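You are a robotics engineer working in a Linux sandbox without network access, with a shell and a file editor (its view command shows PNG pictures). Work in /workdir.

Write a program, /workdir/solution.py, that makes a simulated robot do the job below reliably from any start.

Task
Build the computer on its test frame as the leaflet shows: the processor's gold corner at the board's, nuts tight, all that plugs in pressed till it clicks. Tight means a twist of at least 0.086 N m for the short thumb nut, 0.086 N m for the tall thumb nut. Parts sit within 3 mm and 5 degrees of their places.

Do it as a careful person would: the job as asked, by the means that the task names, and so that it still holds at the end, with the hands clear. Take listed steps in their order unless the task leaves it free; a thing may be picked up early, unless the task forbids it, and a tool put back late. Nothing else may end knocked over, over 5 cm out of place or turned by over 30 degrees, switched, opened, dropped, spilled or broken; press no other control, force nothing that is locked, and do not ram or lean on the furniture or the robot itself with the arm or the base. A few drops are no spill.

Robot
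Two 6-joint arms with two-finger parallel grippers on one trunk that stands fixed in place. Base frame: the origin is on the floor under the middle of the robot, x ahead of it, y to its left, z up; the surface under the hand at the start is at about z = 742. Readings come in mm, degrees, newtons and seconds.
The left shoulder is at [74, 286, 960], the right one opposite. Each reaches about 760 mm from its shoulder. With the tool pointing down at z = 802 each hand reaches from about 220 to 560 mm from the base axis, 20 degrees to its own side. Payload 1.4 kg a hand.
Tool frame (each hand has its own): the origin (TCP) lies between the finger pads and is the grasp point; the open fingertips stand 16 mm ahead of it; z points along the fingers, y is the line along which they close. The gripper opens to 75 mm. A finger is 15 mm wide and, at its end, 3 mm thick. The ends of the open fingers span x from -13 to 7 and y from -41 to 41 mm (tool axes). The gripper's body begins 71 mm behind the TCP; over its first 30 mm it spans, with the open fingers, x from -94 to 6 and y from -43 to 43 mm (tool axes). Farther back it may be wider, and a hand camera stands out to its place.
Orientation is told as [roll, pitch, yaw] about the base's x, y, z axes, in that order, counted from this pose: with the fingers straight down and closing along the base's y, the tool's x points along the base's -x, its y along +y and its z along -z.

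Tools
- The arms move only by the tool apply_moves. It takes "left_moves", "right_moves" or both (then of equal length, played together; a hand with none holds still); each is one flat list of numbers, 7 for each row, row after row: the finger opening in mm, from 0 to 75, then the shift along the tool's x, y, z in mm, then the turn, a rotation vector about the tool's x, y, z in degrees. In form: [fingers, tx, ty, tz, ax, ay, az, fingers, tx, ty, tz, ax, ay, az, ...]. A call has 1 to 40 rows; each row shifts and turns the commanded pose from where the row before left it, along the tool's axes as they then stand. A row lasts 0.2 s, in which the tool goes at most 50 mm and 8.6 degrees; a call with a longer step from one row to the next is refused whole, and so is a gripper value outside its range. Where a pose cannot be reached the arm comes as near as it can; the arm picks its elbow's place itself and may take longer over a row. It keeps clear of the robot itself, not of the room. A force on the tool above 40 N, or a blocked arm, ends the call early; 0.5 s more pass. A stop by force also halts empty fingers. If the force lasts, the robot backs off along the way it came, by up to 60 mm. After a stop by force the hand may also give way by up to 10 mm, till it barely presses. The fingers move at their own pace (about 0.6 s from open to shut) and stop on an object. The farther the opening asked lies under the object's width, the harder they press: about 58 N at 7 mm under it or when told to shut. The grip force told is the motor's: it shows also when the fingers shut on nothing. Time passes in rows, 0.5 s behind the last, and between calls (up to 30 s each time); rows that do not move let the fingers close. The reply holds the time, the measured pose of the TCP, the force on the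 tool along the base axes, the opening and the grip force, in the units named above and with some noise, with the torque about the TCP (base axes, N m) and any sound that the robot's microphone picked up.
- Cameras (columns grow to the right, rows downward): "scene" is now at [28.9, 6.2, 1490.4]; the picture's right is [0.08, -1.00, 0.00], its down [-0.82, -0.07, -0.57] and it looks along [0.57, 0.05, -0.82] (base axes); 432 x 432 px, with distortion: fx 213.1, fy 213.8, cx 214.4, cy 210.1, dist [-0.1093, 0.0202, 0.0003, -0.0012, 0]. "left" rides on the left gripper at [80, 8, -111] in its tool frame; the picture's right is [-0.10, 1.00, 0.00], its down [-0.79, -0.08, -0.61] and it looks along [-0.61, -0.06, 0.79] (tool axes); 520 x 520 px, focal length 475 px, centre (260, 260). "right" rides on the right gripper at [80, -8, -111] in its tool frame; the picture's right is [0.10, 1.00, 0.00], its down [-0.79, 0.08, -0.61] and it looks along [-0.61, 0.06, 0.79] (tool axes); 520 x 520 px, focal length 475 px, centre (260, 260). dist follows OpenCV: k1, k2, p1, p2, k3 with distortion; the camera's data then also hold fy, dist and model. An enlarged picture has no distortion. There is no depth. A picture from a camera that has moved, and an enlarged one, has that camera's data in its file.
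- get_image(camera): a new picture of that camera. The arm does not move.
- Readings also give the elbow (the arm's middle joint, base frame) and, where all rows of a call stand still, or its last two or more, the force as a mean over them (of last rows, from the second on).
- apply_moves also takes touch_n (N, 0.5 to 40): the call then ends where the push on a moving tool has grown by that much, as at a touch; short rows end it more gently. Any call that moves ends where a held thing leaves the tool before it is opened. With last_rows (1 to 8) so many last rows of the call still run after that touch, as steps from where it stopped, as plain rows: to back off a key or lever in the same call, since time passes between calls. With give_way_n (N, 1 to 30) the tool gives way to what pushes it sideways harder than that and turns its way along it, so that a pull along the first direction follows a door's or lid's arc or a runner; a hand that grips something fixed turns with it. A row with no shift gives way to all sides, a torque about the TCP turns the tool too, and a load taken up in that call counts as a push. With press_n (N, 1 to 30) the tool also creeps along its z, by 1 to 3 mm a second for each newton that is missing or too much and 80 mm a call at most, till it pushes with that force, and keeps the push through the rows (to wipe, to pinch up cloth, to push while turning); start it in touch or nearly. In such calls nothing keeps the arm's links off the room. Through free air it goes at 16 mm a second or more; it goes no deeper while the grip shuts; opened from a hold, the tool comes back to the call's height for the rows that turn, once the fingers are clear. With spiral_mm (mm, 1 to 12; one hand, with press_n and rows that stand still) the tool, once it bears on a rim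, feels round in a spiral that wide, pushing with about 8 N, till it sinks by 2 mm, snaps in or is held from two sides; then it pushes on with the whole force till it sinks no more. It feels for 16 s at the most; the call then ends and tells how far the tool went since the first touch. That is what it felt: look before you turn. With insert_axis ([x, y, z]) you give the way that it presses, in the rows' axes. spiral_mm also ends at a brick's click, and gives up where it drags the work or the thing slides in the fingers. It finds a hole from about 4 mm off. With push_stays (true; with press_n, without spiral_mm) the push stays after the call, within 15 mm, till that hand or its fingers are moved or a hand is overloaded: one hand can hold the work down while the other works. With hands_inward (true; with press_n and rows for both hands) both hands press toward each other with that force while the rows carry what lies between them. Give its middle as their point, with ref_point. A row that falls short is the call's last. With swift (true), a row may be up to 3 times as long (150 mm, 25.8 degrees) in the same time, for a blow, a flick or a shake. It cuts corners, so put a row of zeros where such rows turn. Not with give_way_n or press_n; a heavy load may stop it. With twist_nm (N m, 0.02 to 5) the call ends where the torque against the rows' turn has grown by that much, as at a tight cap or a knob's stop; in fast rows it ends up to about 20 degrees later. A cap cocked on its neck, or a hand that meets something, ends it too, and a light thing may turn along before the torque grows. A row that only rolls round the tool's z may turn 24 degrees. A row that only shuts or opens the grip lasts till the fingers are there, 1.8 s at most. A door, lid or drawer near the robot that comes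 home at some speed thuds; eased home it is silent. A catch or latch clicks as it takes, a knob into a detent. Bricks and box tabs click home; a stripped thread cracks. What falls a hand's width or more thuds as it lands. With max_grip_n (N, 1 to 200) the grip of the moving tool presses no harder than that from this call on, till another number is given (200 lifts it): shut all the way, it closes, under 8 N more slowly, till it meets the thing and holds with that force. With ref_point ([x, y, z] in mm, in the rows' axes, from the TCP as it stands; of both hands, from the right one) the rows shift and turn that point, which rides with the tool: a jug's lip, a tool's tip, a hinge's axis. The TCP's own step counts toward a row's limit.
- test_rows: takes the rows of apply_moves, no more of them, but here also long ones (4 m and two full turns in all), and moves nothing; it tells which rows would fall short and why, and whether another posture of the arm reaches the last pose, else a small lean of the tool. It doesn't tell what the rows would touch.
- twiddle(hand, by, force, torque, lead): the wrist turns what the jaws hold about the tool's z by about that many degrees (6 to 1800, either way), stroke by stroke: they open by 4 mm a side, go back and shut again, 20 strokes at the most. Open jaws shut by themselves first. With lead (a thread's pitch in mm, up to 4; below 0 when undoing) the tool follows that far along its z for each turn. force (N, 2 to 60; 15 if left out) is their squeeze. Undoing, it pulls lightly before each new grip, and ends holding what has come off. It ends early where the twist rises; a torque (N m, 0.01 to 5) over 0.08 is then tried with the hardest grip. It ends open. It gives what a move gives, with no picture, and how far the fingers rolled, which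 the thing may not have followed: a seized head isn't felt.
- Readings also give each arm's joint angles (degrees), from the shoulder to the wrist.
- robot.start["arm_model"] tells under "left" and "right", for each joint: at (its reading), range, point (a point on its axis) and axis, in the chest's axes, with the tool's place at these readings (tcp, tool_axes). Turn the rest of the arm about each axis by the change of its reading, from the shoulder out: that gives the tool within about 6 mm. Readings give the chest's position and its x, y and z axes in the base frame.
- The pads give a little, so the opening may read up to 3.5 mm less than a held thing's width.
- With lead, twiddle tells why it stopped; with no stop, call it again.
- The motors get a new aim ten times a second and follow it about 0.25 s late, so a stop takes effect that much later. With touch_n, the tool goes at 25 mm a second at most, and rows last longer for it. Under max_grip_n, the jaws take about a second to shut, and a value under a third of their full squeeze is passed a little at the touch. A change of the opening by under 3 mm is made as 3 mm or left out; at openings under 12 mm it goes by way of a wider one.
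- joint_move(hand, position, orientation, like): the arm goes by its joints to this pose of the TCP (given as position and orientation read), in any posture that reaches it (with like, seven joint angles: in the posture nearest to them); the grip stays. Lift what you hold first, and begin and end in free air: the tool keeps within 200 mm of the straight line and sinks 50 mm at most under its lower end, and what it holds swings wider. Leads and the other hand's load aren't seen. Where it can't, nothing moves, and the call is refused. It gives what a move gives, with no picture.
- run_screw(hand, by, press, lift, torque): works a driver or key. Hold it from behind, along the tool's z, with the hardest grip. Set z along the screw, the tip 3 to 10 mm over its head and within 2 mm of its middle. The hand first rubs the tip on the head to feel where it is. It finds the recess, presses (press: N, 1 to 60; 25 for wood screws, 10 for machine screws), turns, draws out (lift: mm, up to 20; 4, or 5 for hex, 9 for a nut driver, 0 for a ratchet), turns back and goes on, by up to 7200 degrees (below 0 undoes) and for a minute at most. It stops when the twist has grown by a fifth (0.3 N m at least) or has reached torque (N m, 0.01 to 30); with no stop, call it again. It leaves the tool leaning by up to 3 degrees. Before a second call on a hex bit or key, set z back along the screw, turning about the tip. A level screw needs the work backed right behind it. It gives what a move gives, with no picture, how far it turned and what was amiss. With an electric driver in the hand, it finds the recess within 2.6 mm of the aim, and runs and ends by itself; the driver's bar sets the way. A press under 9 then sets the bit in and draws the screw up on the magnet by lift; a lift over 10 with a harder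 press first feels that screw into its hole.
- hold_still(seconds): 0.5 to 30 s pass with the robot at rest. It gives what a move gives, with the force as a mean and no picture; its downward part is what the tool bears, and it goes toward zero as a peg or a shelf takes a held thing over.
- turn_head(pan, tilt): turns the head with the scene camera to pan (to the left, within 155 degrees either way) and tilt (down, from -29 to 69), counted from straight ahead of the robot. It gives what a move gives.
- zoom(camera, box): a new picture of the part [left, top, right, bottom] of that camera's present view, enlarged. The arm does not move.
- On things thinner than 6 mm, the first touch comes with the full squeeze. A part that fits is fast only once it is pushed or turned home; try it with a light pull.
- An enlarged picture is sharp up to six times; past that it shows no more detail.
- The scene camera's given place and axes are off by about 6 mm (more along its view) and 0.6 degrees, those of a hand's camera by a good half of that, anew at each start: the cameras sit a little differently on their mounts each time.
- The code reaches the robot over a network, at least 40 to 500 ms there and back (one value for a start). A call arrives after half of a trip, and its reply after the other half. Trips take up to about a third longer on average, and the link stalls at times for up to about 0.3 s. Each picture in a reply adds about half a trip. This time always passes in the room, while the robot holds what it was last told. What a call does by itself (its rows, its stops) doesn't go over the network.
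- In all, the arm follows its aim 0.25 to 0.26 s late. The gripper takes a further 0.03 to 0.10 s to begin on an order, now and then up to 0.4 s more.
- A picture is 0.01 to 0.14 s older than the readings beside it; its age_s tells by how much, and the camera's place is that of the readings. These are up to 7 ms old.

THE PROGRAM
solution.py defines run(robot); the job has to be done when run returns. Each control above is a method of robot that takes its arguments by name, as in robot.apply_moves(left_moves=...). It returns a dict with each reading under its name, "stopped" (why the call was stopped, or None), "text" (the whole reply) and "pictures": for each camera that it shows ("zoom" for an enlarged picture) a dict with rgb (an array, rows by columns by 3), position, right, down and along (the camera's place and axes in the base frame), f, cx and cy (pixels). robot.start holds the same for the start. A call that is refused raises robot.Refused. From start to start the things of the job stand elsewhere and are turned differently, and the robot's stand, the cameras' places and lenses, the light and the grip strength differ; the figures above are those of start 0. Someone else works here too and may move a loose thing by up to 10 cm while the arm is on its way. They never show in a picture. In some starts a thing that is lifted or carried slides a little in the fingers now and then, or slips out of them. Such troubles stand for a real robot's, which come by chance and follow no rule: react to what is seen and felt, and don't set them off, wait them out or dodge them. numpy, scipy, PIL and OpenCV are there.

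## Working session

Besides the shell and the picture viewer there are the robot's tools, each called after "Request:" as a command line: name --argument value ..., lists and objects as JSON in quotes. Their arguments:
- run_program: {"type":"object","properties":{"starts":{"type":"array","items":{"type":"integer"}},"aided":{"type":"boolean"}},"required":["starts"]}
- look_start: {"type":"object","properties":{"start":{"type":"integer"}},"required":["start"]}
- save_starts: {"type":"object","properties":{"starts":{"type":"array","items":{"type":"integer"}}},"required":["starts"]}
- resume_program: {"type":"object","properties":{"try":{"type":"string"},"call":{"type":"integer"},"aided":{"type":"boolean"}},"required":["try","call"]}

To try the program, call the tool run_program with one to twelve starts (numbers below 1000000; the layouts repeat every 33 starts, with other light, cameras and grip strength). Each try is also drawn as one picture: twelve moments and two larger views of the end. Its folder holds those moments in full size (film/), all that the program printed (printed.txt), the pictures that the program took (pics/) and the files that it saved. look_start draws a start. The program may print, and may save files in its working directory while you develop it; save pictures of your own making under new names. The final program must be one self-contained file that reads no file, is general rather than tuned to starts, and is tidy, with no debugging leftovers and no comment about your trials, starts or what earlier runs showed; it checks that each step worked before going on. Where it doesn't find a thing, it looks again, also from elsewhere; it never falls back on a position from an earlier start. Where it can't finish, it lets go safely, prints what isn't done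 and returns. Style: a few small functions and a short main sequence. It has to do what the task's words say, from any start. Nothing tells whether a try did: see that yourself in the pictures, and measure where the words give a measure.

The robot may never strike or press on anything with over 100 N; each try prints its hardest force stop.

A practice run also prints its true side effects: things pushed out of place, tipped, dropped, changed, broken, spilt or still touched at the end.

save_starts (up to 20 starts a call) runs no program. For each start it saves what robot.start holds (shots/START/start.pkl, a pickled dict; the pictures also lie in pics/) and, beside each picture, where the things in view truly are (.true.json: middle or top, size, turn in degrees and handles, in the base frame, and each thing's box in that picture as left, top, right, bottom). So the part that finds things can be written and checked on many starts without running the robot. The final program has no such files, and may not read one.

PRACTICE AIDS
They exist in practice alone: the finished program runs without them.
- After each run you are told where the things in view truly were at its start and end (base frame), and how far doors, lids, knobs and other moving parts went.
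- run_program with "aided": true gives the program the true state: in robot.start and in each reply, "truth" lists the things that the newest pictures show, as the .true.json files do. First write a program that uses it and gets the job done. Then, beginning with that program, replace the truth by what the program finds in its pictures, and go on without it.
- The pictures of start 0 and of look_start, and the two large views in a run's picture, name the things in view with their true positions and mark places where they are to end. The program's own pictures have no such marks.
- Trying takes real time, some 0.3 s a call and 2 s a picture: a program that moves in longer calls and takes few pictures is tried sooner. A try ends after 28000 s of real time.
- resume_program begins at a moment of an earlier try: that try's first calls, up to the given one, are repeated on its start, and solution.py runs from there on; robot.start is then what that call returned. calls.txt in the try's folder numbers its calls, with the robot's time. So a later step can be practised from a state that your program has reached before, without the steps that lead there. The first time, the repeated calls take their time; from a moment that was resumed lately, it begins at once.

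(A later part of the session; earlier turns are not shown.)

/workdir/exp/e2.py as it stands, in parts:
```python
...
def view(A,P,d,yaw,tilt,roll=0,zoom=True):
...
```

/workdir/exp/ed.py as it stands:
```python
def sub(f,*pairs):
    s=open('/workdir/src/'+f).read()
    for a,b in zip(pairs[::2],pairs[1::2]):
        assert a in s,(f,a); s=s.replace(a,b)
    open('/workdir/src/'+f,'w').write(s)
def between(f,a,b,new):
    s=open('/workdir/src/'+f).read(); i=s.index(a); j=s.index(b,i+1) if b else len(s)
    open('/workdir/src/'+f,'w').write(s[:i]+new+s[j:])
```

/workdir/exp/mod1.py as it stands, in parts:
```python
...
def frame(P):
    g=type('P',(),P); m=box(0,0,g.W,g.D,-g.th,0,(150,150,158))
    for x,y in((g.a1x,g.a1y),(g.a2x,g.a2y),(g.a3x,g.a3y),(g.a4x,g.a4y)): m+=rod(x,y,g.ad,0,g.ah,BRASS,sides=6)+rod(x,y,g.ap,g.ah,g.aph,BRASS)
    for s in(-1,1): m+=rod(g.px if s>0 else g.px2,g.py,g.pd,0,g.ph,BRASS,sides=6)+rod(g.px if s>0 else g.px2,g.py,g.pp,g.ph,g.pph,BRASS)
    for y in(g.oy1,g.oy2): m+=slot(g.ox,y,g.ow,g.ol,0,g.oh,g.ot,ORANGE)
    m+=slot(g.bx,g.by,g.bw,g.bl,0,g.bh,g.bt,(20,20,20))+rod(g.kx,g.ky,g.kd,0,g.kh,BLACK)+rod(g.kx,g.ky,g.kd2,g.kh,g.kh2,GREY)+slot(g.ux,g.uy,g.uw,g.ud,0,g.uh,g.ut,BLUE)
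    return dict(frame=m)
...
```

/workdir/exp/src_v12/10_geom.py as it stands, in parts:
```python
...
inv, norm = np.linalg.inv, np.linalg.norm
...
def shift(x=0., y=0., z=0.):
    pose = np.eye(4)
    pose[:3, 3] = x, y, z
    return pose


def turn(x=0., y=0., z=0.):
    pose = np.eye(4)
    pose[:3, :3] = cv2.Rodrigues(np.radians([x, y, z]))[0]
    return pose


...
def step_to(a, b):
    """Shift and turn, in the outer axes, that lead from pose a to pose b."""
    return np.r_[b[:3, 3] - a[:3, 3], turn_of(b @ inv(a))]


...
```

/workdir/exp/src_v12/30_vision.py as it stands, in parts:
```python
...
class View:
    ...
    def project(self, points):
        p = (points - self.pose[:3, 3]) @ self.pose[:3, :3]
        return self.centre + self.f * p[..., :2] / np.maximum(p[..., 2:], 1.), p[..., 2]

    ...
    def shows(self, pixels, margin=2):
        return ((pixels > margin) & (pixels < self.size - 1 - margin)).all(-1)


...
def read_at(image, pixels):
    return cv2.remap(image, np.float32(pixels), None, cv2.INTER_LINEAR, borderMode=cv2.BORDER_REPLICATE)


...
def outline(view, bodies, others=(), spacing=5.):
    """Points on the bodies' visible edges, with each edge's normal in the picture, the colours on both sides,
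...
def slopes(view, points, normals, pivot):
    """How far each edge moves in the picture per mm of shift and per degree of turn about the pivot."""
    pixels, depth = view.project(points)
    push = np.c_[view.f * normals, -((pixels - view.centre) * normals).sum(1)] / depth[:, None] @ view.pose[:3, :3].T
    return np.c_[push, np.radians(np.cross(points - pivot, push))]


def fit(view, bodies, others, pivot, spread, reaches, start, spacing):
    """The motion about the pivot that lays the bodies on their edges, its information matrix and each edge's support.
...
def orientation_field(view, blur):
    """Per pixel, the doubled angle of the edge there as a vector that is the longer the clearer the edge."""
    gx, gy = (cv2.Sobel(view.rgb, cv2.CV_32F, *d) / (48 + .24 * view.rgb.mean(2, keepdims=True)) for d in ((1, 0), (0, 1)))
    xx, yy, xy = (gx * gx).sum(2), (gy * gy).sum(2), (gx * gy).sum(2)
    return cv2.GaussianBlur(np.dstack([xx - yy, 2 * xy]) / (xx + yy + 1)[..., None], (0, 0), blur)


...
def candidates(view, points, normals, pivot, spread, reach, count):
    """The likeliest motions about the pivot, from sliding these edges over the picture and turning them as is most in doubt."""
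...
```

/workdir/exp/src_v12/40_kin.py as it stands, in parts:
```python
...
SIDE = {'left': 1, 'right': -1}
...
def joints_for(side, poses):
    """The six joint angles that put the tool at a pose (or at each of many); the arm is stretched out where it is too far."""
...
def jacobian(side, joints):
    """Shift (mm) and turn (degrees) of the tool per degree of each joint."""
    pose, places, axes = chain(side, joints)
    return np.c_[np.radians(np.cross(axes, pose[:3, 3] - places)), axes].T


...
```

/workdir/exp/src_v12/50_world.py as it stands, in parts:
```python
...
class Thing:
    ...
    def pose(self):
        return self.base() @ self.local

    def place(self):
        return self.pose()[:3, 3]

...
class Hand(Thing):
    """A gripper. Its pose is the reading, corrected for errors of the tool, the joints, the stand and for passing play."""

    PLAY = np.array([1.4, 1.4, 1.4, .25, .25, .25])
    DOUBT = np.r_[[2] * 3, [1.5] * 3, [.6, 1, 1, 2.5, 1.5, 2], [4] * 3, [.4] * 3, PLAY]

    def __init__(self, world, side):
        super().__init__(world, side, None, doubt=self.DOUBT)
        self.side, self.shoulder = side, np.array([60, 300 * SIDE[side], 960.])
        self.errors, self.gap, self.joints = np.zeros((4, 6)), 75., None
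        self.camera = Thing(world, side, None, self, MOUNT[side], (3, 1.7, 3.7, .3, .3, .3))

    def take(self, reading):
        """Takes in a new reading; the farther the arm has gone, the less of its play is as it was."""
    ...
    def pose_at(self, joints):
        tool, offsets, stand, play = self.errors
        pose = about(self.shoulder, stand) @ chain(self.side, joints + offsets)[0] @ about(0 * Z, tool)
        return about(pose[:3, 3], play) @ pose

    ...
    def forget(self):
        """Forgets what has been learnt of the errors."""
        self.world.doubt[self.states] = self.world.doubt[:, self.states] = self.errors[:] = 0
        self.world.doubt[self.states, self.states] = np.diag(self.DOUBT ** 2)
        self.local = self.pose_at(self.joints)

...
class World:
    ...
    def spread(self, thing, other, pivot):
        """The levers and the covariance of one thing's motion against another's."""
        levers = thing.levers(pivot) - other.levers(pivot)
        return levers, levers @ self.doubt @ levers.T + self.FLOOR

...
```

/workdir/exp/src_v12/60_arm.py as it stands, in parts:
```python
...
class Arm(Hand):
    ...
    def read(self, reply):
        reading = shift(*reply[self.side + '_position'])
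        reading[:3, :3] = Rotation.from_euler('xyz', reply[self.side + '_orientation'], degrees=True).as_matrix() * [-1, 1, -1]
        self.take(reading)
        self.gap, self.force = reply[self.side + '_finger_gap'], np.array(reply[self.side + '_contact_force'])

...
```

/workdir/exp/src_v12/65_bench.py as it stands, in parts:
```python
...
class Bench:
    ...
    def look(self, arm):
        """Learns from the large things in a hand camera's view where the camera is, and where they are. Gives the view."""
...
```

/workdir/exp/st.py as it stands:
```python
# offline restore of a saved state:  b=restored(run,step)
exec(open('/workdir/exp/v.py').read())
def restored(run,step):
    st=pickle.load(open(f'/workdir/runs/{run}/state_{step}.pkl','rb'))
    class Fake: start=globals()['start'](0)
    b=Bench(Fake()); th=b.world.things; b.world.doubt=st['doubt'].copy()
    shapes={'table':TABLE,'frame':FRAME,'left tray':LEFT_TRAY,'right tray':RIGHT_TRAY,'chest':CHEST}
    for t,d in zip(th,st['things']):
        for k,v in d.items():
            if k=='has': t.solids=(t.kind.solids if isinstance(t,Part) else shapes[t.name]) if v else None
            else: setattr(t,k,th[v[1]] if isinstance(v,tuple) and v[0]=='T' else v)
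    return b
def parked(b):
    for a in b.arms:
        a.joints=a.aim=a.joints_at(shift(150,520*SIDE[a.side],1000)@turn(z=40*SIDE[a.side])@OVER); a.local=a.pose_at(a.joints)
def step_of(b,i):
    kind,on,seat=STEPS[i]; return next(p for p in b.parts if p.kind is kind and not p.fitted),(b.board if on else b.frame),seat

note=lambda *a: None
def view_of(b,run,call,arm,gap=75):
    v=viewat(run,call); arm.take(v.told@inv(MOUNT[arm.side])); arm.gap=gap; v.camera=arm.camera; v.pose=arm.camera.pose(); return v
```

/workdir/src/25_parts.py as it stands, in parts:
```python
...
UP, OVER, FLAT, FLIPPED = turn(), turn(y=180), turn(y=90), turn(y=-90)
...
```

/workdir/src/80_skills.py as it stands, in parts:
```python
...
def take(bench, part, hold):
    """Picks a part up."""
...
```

View /tmp/m.png

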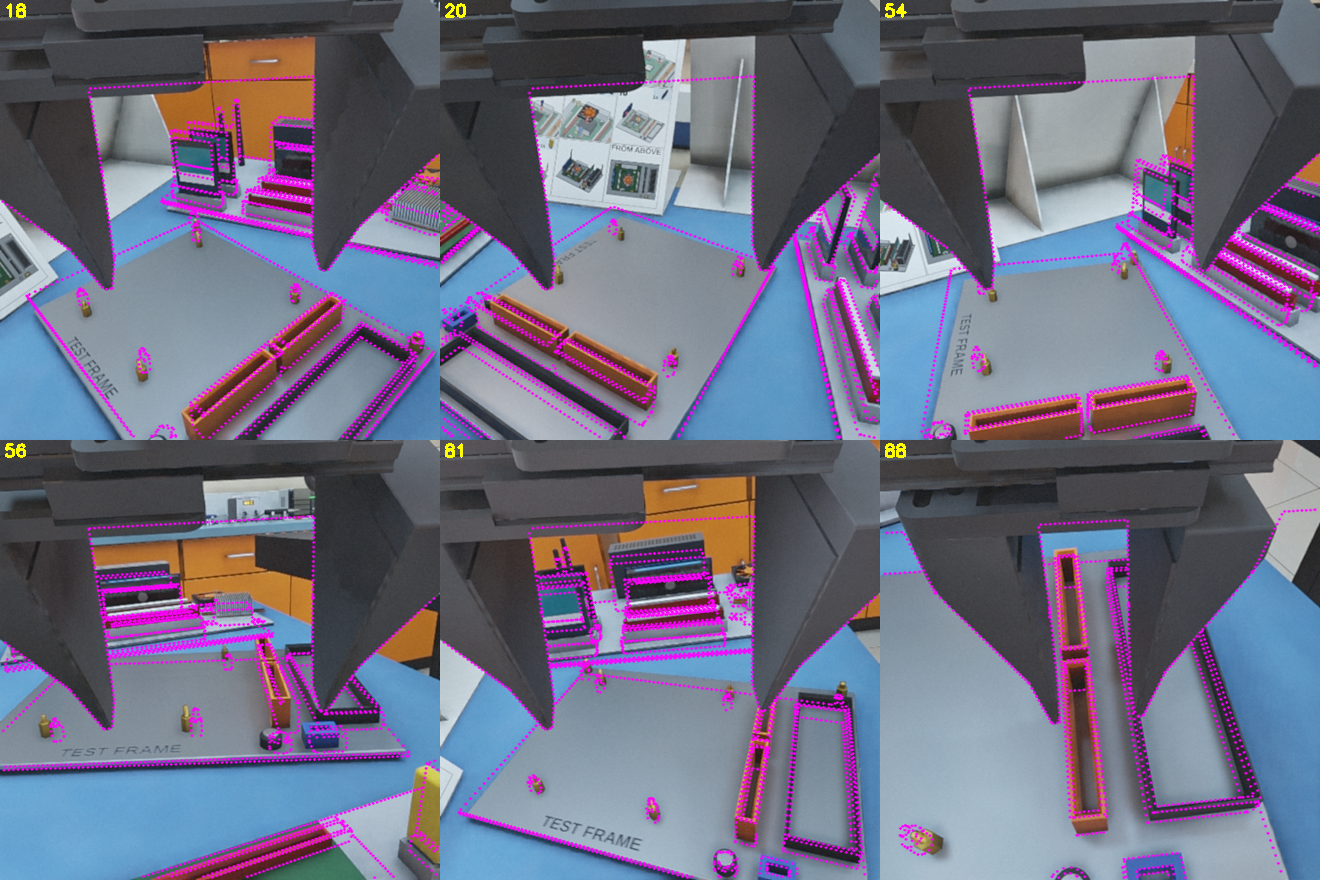

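```bash
cd /workdir; cat > exp/t_cal.py <<'E'
exec(open('/workdir/exp/st.py').read())
variant=sys.argv[1]
if os.path.exists(f'/tmp/var_{variant}.py'): exec(open(f'/tmp/var_{variant}.py').read())
runs=[os.path.basename(r) for r in sorted(glob.glob('/workdir/runs/038_*'))]
rng=np.random.default_rng(1); res=[]; t0=time.time()
for run in runs:
    late=restored(run,12)
    for k,calls in enumerate(((18,20,22),(25,27,29))):
        L=[l.split() for l in open(f'/workdir/runs/{run}/trace.txt')]
        calls=[int(l[3]) for l in L if len(l)>5 and l[2]=='~' and l[4]==('left','right')[k] and l[5]!='tray'][:3]
        for rep in range(2):
            b=restored(run,'s'); a=b.arms[k]; t=late.arms[k]
            e=rng.normal(size=(4,6))*Hand.DOUBT.reshape(4,6)*1.7; e[3]=0
            if not (run[-2:]=='82' and k==0 and rep==0): a.errors=t.errors*[[1],[1],[1],[0]]-e
            out=[]; first=None
            for c in calls:
                Bench.picture=lambda s,arm,c=c: view_of(b,run,c,arm)
                if first is None:
                    view_of(b,run,c,a); first=step_to(t.pose_at(a.joints)@t.camera.local,a.camera.pose())
                ms=[]; _o=World.observe
                def o(s,th,*v,**kw):
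                    r=_o(s,th,*v,**kw); ms.append('%.2f'%s.merits[0]); return r
                World.observe=o
                try: b.look(a)
                except Trouble: pass
                World.observe=_o
                out.append(','.join(m[1:] for m in ms[:-1]))
            s=step_to(t.pose_at(a.joints)@t.camera.local,a.camera.pose()); ok=norm(s[:3])<7 and norm(s[3:])<1; res.append(ok)
            if not ok or run[-2:]=='82' and k==0 and rep==0: print(run,k,'%.0fmm %.1fdeg -> %.1f %.1f'%(norm(first[:3]),norm(first[3:]),norm(s[:3]),norm(s[3:])),*out,flush=True)
print(variant,sum(res),len(res),time.time()-t0)
E
cat > /tmp/var_b.py <<'E'
def locate(view, bodies, others, pivot, spread):
    points, normals, *_ = outline(view, bodies, others)
    if len(points) < 6:
        return np.zeros(6), inv(spread), np.zeros(0)
    every = slice(None, None, 1 + len(points) // 250)
    slope = slopes(view, points[every], normals[every], pivot)
    reach = int(min(2.8 * np.percentile((slope @ spread * slope).sum(1), 90) ** .5, 110))
    starts = [None] + (candidates(view, points[every], normals[every], pivot, spread, reach, 3) if reach > 8 else [])
    spacing = np.clip(len(points) / 30, 2.5, 7)
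    tries = [fit(view, bodies, others, pivot, spread, (8, 5), start, spacing) for start in starts]
    if reach > 60:
        tries += [fit(view, bodies, others, pivot, spread, (20, 16, 12, 8, 8, 5), start, spacing) for start in starts[1:]]
    best = max(tries, key=lambda t: t[2].sum() / max(len(t[2]), 3.5 * len(points) / spacing) - .003 * t[0] @ inv(spread) @ t[0])
    return fit(view, bodies, others, pivot, spread, (4, 3), best[0], min(spacing, 4))
E
export OMP_NUM_THREADS=1; python exp/t_cal.py a > /tmp/a.txt 2>&1 & python exp/t_cal.py b > /tmp/b.txt 2>&1; wait; cat /tmp/a.txt /tmp/b.txt
```

```text
038_start68 0 51mm 6.0deg -> 9.8 5.1 .24,.36 .19,.26 .06,.10,.09
038_start69 1 29mm 9.2deg -> 12.9 1.9 .17,.14,.16 .32,.79 .29,.08
038_start70 0 48mm 12.8deg -> 13.5 1.6 .27,.20 .27,.24,.23 .49,.24,.24
038_start70 0 23mm 5.5deg -> 12.9 3.2 .08,.04,.20 .24,.11,.11 .31,.11,.07
038_start70 1 29mm 7.0deg -> 20.7 3.0 .27,.13,.06 .23,.32,.32 .34,.12
038_start70 1 32mm 12.7deg -> 14.2 2.2 .33,.27,.26 .37,.35,.37 .38,.26
038_start73 0 26mm 4.7deg -> 7.3 0.5 .32,.55,.52 .23,.47,.46 .61,.44,.35
038_start73 1 16mm 2.4deg -> 8.3 0.9 .57,.45,.41,.64 .52,.56,.48 .58,.52
038_start73 1 15mm 7.4deg -> 9.7 0.9 .52,.45,.42,.65 .54,.58,.50 .58,.44
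038_start78 1 15mm 6.4deg -> 9.7 1.8 .28,.12,.11 .36,.38,.40 .43
038_start81 1 29mm 7.3deg -> 7.5 0.7 .46,.34,.37 .31,.35,.38 .38,.37
038_start82 0 25mm 6.8deg -> 14.8 3.4 .31,.19 .16,.36 .17,.27,.21
038_start82 0 39mm 12.2deg -> 36.1 13.3 .11,.15 .05,.20 .11,.17,.14
038_start82 1 28mm 11.1deg -> 13.4 0.7 .26,.33,.35 .47,.39,.45 .56,.39
038_start82 1 36mm 12.8deg -> 23.6 12.2 .12,.10,.10 .04 .10
038_start83 0 31mm 4.3deg -> 10.7 0.2 .29,.32 .27,.42 .41,.34,.34
a 16 32 66.18152570724487
038_start68 0 51mm 6.0deg -> 10.1 4.9 .24,.35 .18,.27 .06,.11,.08
038_start69 1 29mm 9.2deg -> 9.1 1.8 .54,.46,.50 .31,.34 .46,.32
038_start70 0 48mm 12.8deg -> 12.9 1.7 .41,.14 .27,.14,.12 .52,.35,.35
038_start70 1 29mm 7.0deg -> 21.2 3.2 .28,.14,.07 .24,.12,.12 .34,.13
038_start70 1 32mm 12.7deg -> 14.2 2.2 .32,.27,.28 .38,.37,.37 .37,.25
038_start73 1 16mm 2.4deg -> 8.3 0.9 .57,.45,.41,.64 .52,.56,.48 .58,.52
038_start73 1 15mm 7.4deg -> 8.2 0.7 .53,.42,.37,.64 .54,.56,.50 .59,.49
038_start78 1 15mm 6.4deg -> 9.4 1.9 .27,.11,.11 .41,.29,.39 .42
038_start81 1 29mm 7.3deg -> 7.7 0.7 .46,.34,.36 .30,.35,.37 .38,.37
038_start82 0 25mm 6.8deg -> 5.5 1.3 .43,.32 .39,.20 .39,.43,.48
038_start82 0 39mm 12.2deg -> 11.3 0.4 .43,.38 .51,.47 .31,.36,.39
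038_start82 1 28mm 11.1deg -> 13.5 0.7 .33,.37,.40 .51,.39,.46,.44 .57,.36
038_start82 1 36mm 12.8deg -> 23.6 12.2 .14,.10,.11 .05 .10
038_start83 0 31mm 4.3deg -> 10.7 0.2 .29,.32 .27,.42 .41,.34,.34
b 18 32 76.26328754425049
```

```bash
cd /workdir; cat > /tmp/var_c.py <<'E'
def guesses(view, points, normals, pivot, spread, count):
    random, (x, y), steps, scatter = np.random.default_rng(0), normals.T, np.zeros((1, 6)), 2 * spread
    slope = np.concatenate([slopes(view, points, np.tile(d, (len(points), 1)), pivot) for d in np.eye(2)])
    metric = slope.T @ slope / len(points)
    for blur, kept in ((8, 60), (5, 20), (3, 8), (2, count)):
        steps = np.repeat(steps, 9600 // len(steps), 0) + random.multivariate_normal(np.zeros(6), scatter, 9600)
        pixels = view.project((points - pivot) @ Rotation.from_rotvec(-steps[:, 3:], degrees=True).as_matrix() + pivot + steps[:, None, :3])[0]
        score = ((read_at(orientation_field(view, blur), pixels) * np.c_[x * x - y * y, 2 * x * y]).sum(2) * view.shows(pixels)).sum(1)
        best, scatter = [], inv(4 * metric / blur ** 2 + inv(spread))
        for _ in range(kept):
            best.append(steps[score.argmax()])
            score[((steps - best[-1]) @ metric * (steps - best[-1])).sum(1) < (6 + blur) ** 2] = -np.inf
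        steps = np.array(best)
    return best
def locate(view, bodies, others, pivot, spread):
    points, normals, *_ = outline(view, bodies, others)
    if len(points) < 6:
        return np.zeros(6), inv(spread), np.zeros(0)
    every = slice(None, None, 1 + len(points) // 250)
    slope = slopes(view, points[every], normals[every], pivot)
    reach = int(min(2.8 * np.percentile((slope @ spread * slope).sum(1), 90) ** .5, 110))
    starts = [None] + (candidates(view, points[every], normals[every], pivot, spread, reach, 3) if reach > 8 else [])
    if reach > 45 and view.f < 600 and len(points) > 150:
        starts += guesses(view, points[every], normals[every], pivot, spread, 3)
    spacing = np.clip(len(points) / 30, 2.5, 7)
    tries = [fit(view, bodies, others, pivot, spread, (8, 5), start, spacing) for start in starts]
    best = max(tries, key=lambda t: t[2].sum() / max(len(t[2]), 3.5 * len(points) / spacing) - .003 * t[0] @ inv(spread) @ t[0])
    return fit(view, bodies, others, pivot, spread, (4, 3), best[0], min(spacing, 4))
E
sed 's/^    tries = \(.*\)(8, 5)\(.*\)/    tries = \1(8, 5) if len(starts)<5 else (8,8,5,5)\2/' /tmp/var_c.py > /tmp/var_d.py
export OMP_NUM_THREADS=1; python exp/t_cal.py c > /tmp/a.txt 2>&1 & python exp/t_cal.py d > /tmp/b.txt 2>&1; wait; cat /tmp/a.txt /tmp/b.txt
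```

```text
038_start70 0 48mm 12.8deg -> 14.1 0.7 .39,.17 .35,.41,.42 .47,.20,.24
038_start70 1 29mm 7.0deg -> 7.9 1.2 .30,.24,.22 .35,.38,.42 .41,.28
038_start70 1 32mm 12.7deg -> 10.8 1.4 .33,.13,.22 .32,.31,.34 .36,.30
038_start73 1 16mm 2.4deg -> 8.3 0.9 .57,.45,.42,.65 .52,.56,.48 .58,.52
038_start73 1 15mm 7.4deg -> 8.2 0.7 .54,.43,.37,.64 .54,.56,.50 .58,.49
038_start78 1 15mm 6.4deg -> 7.5 1.4 .27,.12,.11 .23,.30,.27 .37
038_start82 0 25mm 6.8deg -> 8.1 2.4 .33,.19 .37,.34 .17,.26,.21
038_start82 0 39mm 12.2deg -> 11.9 0.2 .50,.42 .51,.47 .30,.38,.34
038_start82 1 28mm 11.1deg -> 13.4 0.7 .34,.36,.40 .51,.37,.45,.43 .59,.37
038_start82 1 36mm 12.8deg -> 16.0 4.2 .12,.10,.10 .55,.11 .17
038_start83 0 31mm 4.3deg -> 10.7 0.2 .29,.32 .27,.42 .41,.34,.34
c 21 32 115.30873799324036
038_start70 0 48mm 12.8deg -> 12.4 0.8 .39,.18 .41,.48,.47 .46,.25,.24
038_start70 1 29mm 7.0deg -> 21.3 3.2 .27,.14,.07 .24,.16,.12 .35,.12
038_start70 1 32mm 12.7deg -> 14.3 2.2 .32,.26,.27 .37,.39,.37 .38,.26
038_start73 1 16mm 2.4deg -> 8.3 0.9 .57,.45,.42,.65 .51,.56,.48 .58,.52
038_start73 1 15mm 7.4deg -> 8.2 0.7 .54,.44,.38,.64 .54,.56,.50 .59,.49
038_start81 1 29mm 7.3deg -> 7.5 0.7 .46,.34,.36 .29,.36,.37 .37,.37
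038_start82 0 25mm 6.8deg -> 9.5 2.6 .33,.19 .36,.34 .20,.26,.21
038_start82 0 39mm 12.2deg -> 11.0 0.3 .51,.39 .45,.46 .30,.37,.31
038_start82 1 28mm 11.1deg -> 13.6 0.7 .33,.37,.41 .51,.38,.46,.43 .58,.37
038_start82 1 36mm 12.8deg -> 7.3 2.5 .13,.11,.10 .04 .37
038_start83 0 31mm 4.3deg -> 8.9 0.3 .29,.33 .29,.45 .43,.41,.44
d 21 32 133.3604826927185
```

```bash
cd /workdir; cat > /tmp/t.py <<'E'
exec(open('/workdir/exp/st.py').read())
E=[]
for run in sorted(glob.glob('runs/03[1248]_*')):
    run=run[5:]
    try: late=restored(run,12); b=restored(run,'s')
    except Exception as e: continue
    out=[]
    for a,t in zip(b.arms,late.arms):
        a.take(shift(300,80*SIDE[a.side],930)@turn(y=-20)@OVER)
        piv=b.frame.place(); lv,sp=b.world.spread(b.frame,a.camera,piv)
        true=t.pose_at(a.joints)@t.camera.local
        m=step_to(b.frame.pose(),a.camera.pose()@inv(true)@b.frame.pose())
        out.append('%.1f'%np.sqrt(m@inv(sp)@m)); E.append(t.errors[:3].ravel())
        if float(out[-1])>3.8: print(t.errors[:3].round(1).tolist())
    print(run,*out,end=' | ')
print(); print(np.std(E,0).reshape(3,6)); print(np.mean(E,0).reshape(3,6))
E
python /tmp/t.py
```

```text
031_start15 2.1 2.4 | 031_start16 3.7 1.7 | 031_start17 1.0 2.1 | 031_start4 1.6 1.0 | 032_start35 1.2 1.1 | 032_start36 1.2 1.4 | 032_start38 1.3 2.1 | 032_start39 1.4 1.9 | 032_start40 1.8 2.1 | 032_start41 0.8 0.7 | 032_start43 2.2 1.4 | 032_start44 3.0 2.2 | 034_start33 2.2 1.8 | 034_start34 1.2 1.7 | 034_start35 1.2 1.1 | 034_start42 1.6 1.8 | 034_start46 2.2 1.2 | 034_start47 1.4 1.9 | 034_start51 1.1 0.7 | 034_start52 2.3 2.0 | 038_start68 1.6 1.1 | 038_start69 1.9 1.5 | 038_start70 2.1 1.2 | 038_start73 0.7 2.3 | 038_start78 2.0 1.0 | 038_start81 1.5 1.8 | [[-0.3, -1.3, -1.8, 0.2, -0.6, -1.5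], [1.2, -0.5, 1.5, -7.4, 3.4, 3.4], [-19.5, -3.2, 6.0, 0.1, 0.4, -0.4]]
038_start82 4.3 1.1 | 038_start83 0.8 1.7 | 
[[0.39 0.6  0.59 0.09 0.13 0.66]
 [0.36 0.3  0.37 2.59 1.32 1.89]
 [8.18 3.62 1.94 0.27 0.3  0.16]]
[[-0.27 -0.16 -1.13 -0.02  0.07 -0.05]
 [-0.07  0.46  0.27  0.18 -0.21 -0.24]
 [ 0.97  0.56 -1.87 -0.03 -0.65 -0.01]]
```

```bash
cd /workdir; cat >> /tmp/t.py <<'E'
E=np.array(E); s=np.tile([1,-1],len(E)//2)
Xm=np.c_[E[:,9],E[:,10],E[:,11]]
for name,y in (('x',E[:,12]),('y',E[:,13]*s),('z',E[:,14])):
    A=np.c_[Xm,np.ones(len(E))]; c=np.linalg.lstsq(A,y,rcond=None)[0]; r=y-A@c; print(name,c,r.std(),np.corrcoef(r[::2],r[1::2])[0,1])
q=joints_for('left',shift(340,290,850)@OVER); print(jacobian('left',q)[:3])
E
python /tmp/t.py | tail -6
```

```text
x [ 2.54 -0.88 -0.2   0.28] 4.232608529420329 0.4962911210118652
y [-0.32 -0.61  0.55  0.1 ] 3.2800077146775606 -0.8383469751309972
z [-0.62  0.24  0.08 -1.68] 0.8352510599173245 -0.3554137657281635
[[-0.17 -1.92 -6.29 -4.19  0.09 -0.  ]
 [-4.89  0.06  0.19  0.13  2.9  -0.77]
 [-0.   -4.54 -3.1   0.77 -0.02  0.  ]]
```

```bash
cd /workdir; python - <<'E'
exec(open('exp/ed.py').read())
sub('50_world.py',
"""    DOUBT = np.r_[[2] * 3, [1.5] * 3, [.6, 1, 1, 2.5, 1.5, 2], [4] * 3, [.4] * 3, PLAY]
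""","""    DOUBT = np.diag(np.r_[[2] * 3, [1.2] * 3, [.6, .8, .8, 3, 1.7, 2.2], [4] * 3, [.4] * 3, PLAY])
    DOUBT[[12, 14], 9] = 9, -2  # an error of the wrist's pitch turns the hand more than it shifts it
""",
"doubt=self.DOUBT)","doubt=self.DOUBT.diagonal())",
"np.diag(self.DOUBT ** 2)","self.DOUBT @ self.DOUBT.T")
E
sed -i 's/e=rng.normal(size=(4,6))\*Hand.DOUBT.reshape(4,6)\*1.7; e\[3\]=0/e=(Hand.DOUBT@(rng.normal(size=24)*np.r_[[.7]*9,[1.7]*3,[1.2]*6,[0]*6])).reshape(4,6)/' exp/t_cal.py
export OMP_NUM_THREADS=1; python exp/t_cal.py a > /tmp/a.txt 2>&1 & python exp/t_cal.py b > /tmp/b.txt 2>&1; wait; cat /tmp/a.txt /tmp/b.txt; python exp/t_cal.py c
```

```text
038_start68 0 12mm 9.7deg -> 9.2 0.6 .46,.40 .07,.54 .39,.42,.41
038_start70 0 8mm 11.6deg -> 15.0 2.0 .38,.38 .26,.13,.11 .51,.39,.35
038_start70 1 42mm 15.8deg -> 21.8 16.5 .08,.15,.17 .21,.14 .19,.17
038_start73 1 12mm 9.6deg -> 6.0 1.2 .55,.43,.41,.64 .54,.53,.51 .60,.39
038_start81 1 7mm 10.1deg -> 9.4 0.6 .43,.31,.31 .35,.32,.38,.46 .37,.35
038_start82 0 25mm 6.8deg -> 14.8 3.4 .31,.19 .16,.36 .17,.27,.21
038_start82 0 20mm 10.2deg -> 7.8 0.3 .39,.40 .50,.41 .33,.36,.30
038_start82 1 12mm 6.8deg -> 9.1 0.3 .41,.43,.44 .54,.36,.45,.43 .59,.40
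038_start82 1 27mm 11.0deg -> 9.1 0.2 .15,.13,.18 .44,.30,.40,.42 .60,.37
a 23 32 59.51768469810486
038_start68 0 12mm 9.7deg -> 9.2 0.6 .45,.40 .09,.52 .39,.42,.40
038_start70 0 8mm 11.6deg -> 10.2 1.4 .48,.36 .26,.17 .54,.42,.38
038_start70 1 42mm 15.8deg -> 26.2 3.8 .10,.15,.21 .22,.13,.27,.67 .39,.27
038_start81 1 7mm 10.1deg -> 9.5 0.6 .43,.32,.31 .34,.36,.38,.46 .36,.35
038_start82 0 25mm 6.8deg -> 5.5 1.3 .43,.32 .39,.20 .39,.43,.48
038_start82 0 20mm 10.2deg -> 7.7 0.5 .42,.37 .46,.45 .30,.39,.44
038_start82 1 12mm 6.8deg -> 9.1 0.3 .41,.43,.44 .54,.36,.45,.43 .59,.40
038_start82 1 27mm 11.0deg -> 9.1 0.2 .20,.13,.18 .44,.30,.40,.42 .60,.37
b 24 32 70.10524988174438
038_start68 0 12mm 9.7deg -> 9.2 0.6 .46,.40 .07,.54 .39,.42,.41
038_start70 0 8mm 11.6deg -> 10.0 1.3 .48,.36 .26,.17 .55,.41,.39
038_start70 1 42mm 15.8deg -> 24.6 3.1 .21,.29,.12 .24,.11,.08,.69 .36,.18
038_start81 1 7mm 10.1deg -> 9.8 0.6 .43,.32,.31 .35,.32,.38,.45 .36,.35
038_start82 0 25mm 6.8deg -> 8.1 2.4 .33,.19 .37,.34 .17,.26,.21
038_start82 0 20mm 10.2deg -> 7.6 0.5 .43,.37 .46,.45 .30,.39,.44
038_start82 1 12mm 6.8deg -> 9.3 0.4 .40,.43,.42 .54,.37,.45,.43 .59,.40
038_start82 1 27mm 11.0deg -> 7.7 0.2 .30,.15,.15 .49,.27,.37,.43 .60,.37
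c 24 32 98.22978591918945
```

```bash
cd /workdir; ls; wc -l src/*.py; cat exp/build.py; cat exp/t_cal.py; ls /tmp/var_* 2>/dev/null
```

```text
exp
mont.py
pics
runs
shots
solution.py
src
start0
   125 src/10_geom.py
    78 src/20_models.py
    92 src/25_parts.py
   206 src/30_vision.py
    56 src/40_kin.py
   227 src/50_world.py
   183 src/55_search.py
    85 src/57_room.py
   156 src/60_arm.py
   163 src/65_bench.py
    81 src/70_find.py
   340 src/75_plan.py
   343 src/80_skills.py
   159 src/85_fit.py
    89 src/90_main.py
  2383 total
# build.py script.py [run tag]  -> solution.py (dev build; with a saved state embedded for resume)
import sys,glob,base64,zlib,pickle
s=''.join(open(f).read() for f in sorted(glob.glob('/workdir/src/[0-9]*.py')))
if len(sys.argv)>1:
    s+=open('/workdir/exp/dev.py').read()+'\nSTATE=None\n'
    if len(sys.argv)>2:
        raw=open(f'/workdir/runs/{sys.argv[2]}/state_{sys.argv[3]}.pkl','rb').read(); print('resume at call',pickle.loads(raw)['calls'])
        s+='STATE=pickle.loads(zlib.decompress(base64.b64decode(%r))); TAG=%r\n'%(base64.b64encode(zlib.compress(raw)).decode(),sys.argv[3])
    s+=open(sys.argv[1]).read()
compile(s,'solution.py','exec'); open('/workdir/solution.py','w').write(s)
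exec(open('/workdir/exp/st.py').read())
variant=sys.argv[1]
if os.path.exists(f'/tmp/var_{variant}.py'): exec(open(f'/tmp/var_{variant}.py').read())
runs=[os.path.basename(r) for r in sorted(glob.glob('/workdir/runs/038_*'))]
rng=np.random.default_rng(1); res=[]; t0=time.time()
for run in runs:
    late=restored(run,12)
    for k,calls in enumerate(((18,20,22),(25,27,29))):
        L=[l.split() for l in open(f'/workdir/runs/{run}/trace.txt')]
        calls=[int(l[3]) for l in L if len(l)>5 and l[2]=='~' and l[4]==('left','right')[k] and l[5]!='tray'][:3]
        for rep in range(2):
            b=restored(run,'s'); a=b.arms[k]; t=late.arms[k]
            e=(Hand.DOUBT@(rng.normal(size=24)*np.r_[[.7]*9,[1.7]*3,[1.2]*6,[0]*6])).reshape(4,6)
            if not (run[-2:]=='82' and k==0 and rep==0): a.errors=t.errors*[[1],[1],[1],[0]]-e
            out=[]; first=None
            for c in calls:
                Bench.picture=lambda s,arm,c=c: view_of(b,run,c,arm)
                if first is None:
                    view_of(b,run,c,a); first=step_to(t.pose_at(a.joints)@t.camera.local,a.camera.pose())
                ms=[]; _o=World.observe
                def o(s,th,*v,**kw):
                    r=_o(s,th,*v,**kw); ms.append('%.2f'%s.merits[0]); return r
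                World.observe=o
                try: b.look(a)
                except Trouble: pass
                World.observe=_o
                out.append(','.join(m[1:] for m in ms[:-1]))
            s=step_to(t.pose_at(a.joints)@t.camera.local,a.camera.pose()); ok=norm(s[:3])<7 and norm(s[3:])<1; res.append(ok)
            if not ok or run[-2:]=='82' and k==0 and rep==0: print(run,k,'%.0fmm %.1fdeg -> %.1f %.1f'%(norm(first[:3]),norm(first[3:]),norm(s[:3]),norm(s[3:])),*out,flush=True)
print(variant,sum(res),len(res),time.time()-t0)
/tmp/var_b.py
/tmp/var_c.py
/tmp/var_d.py
```

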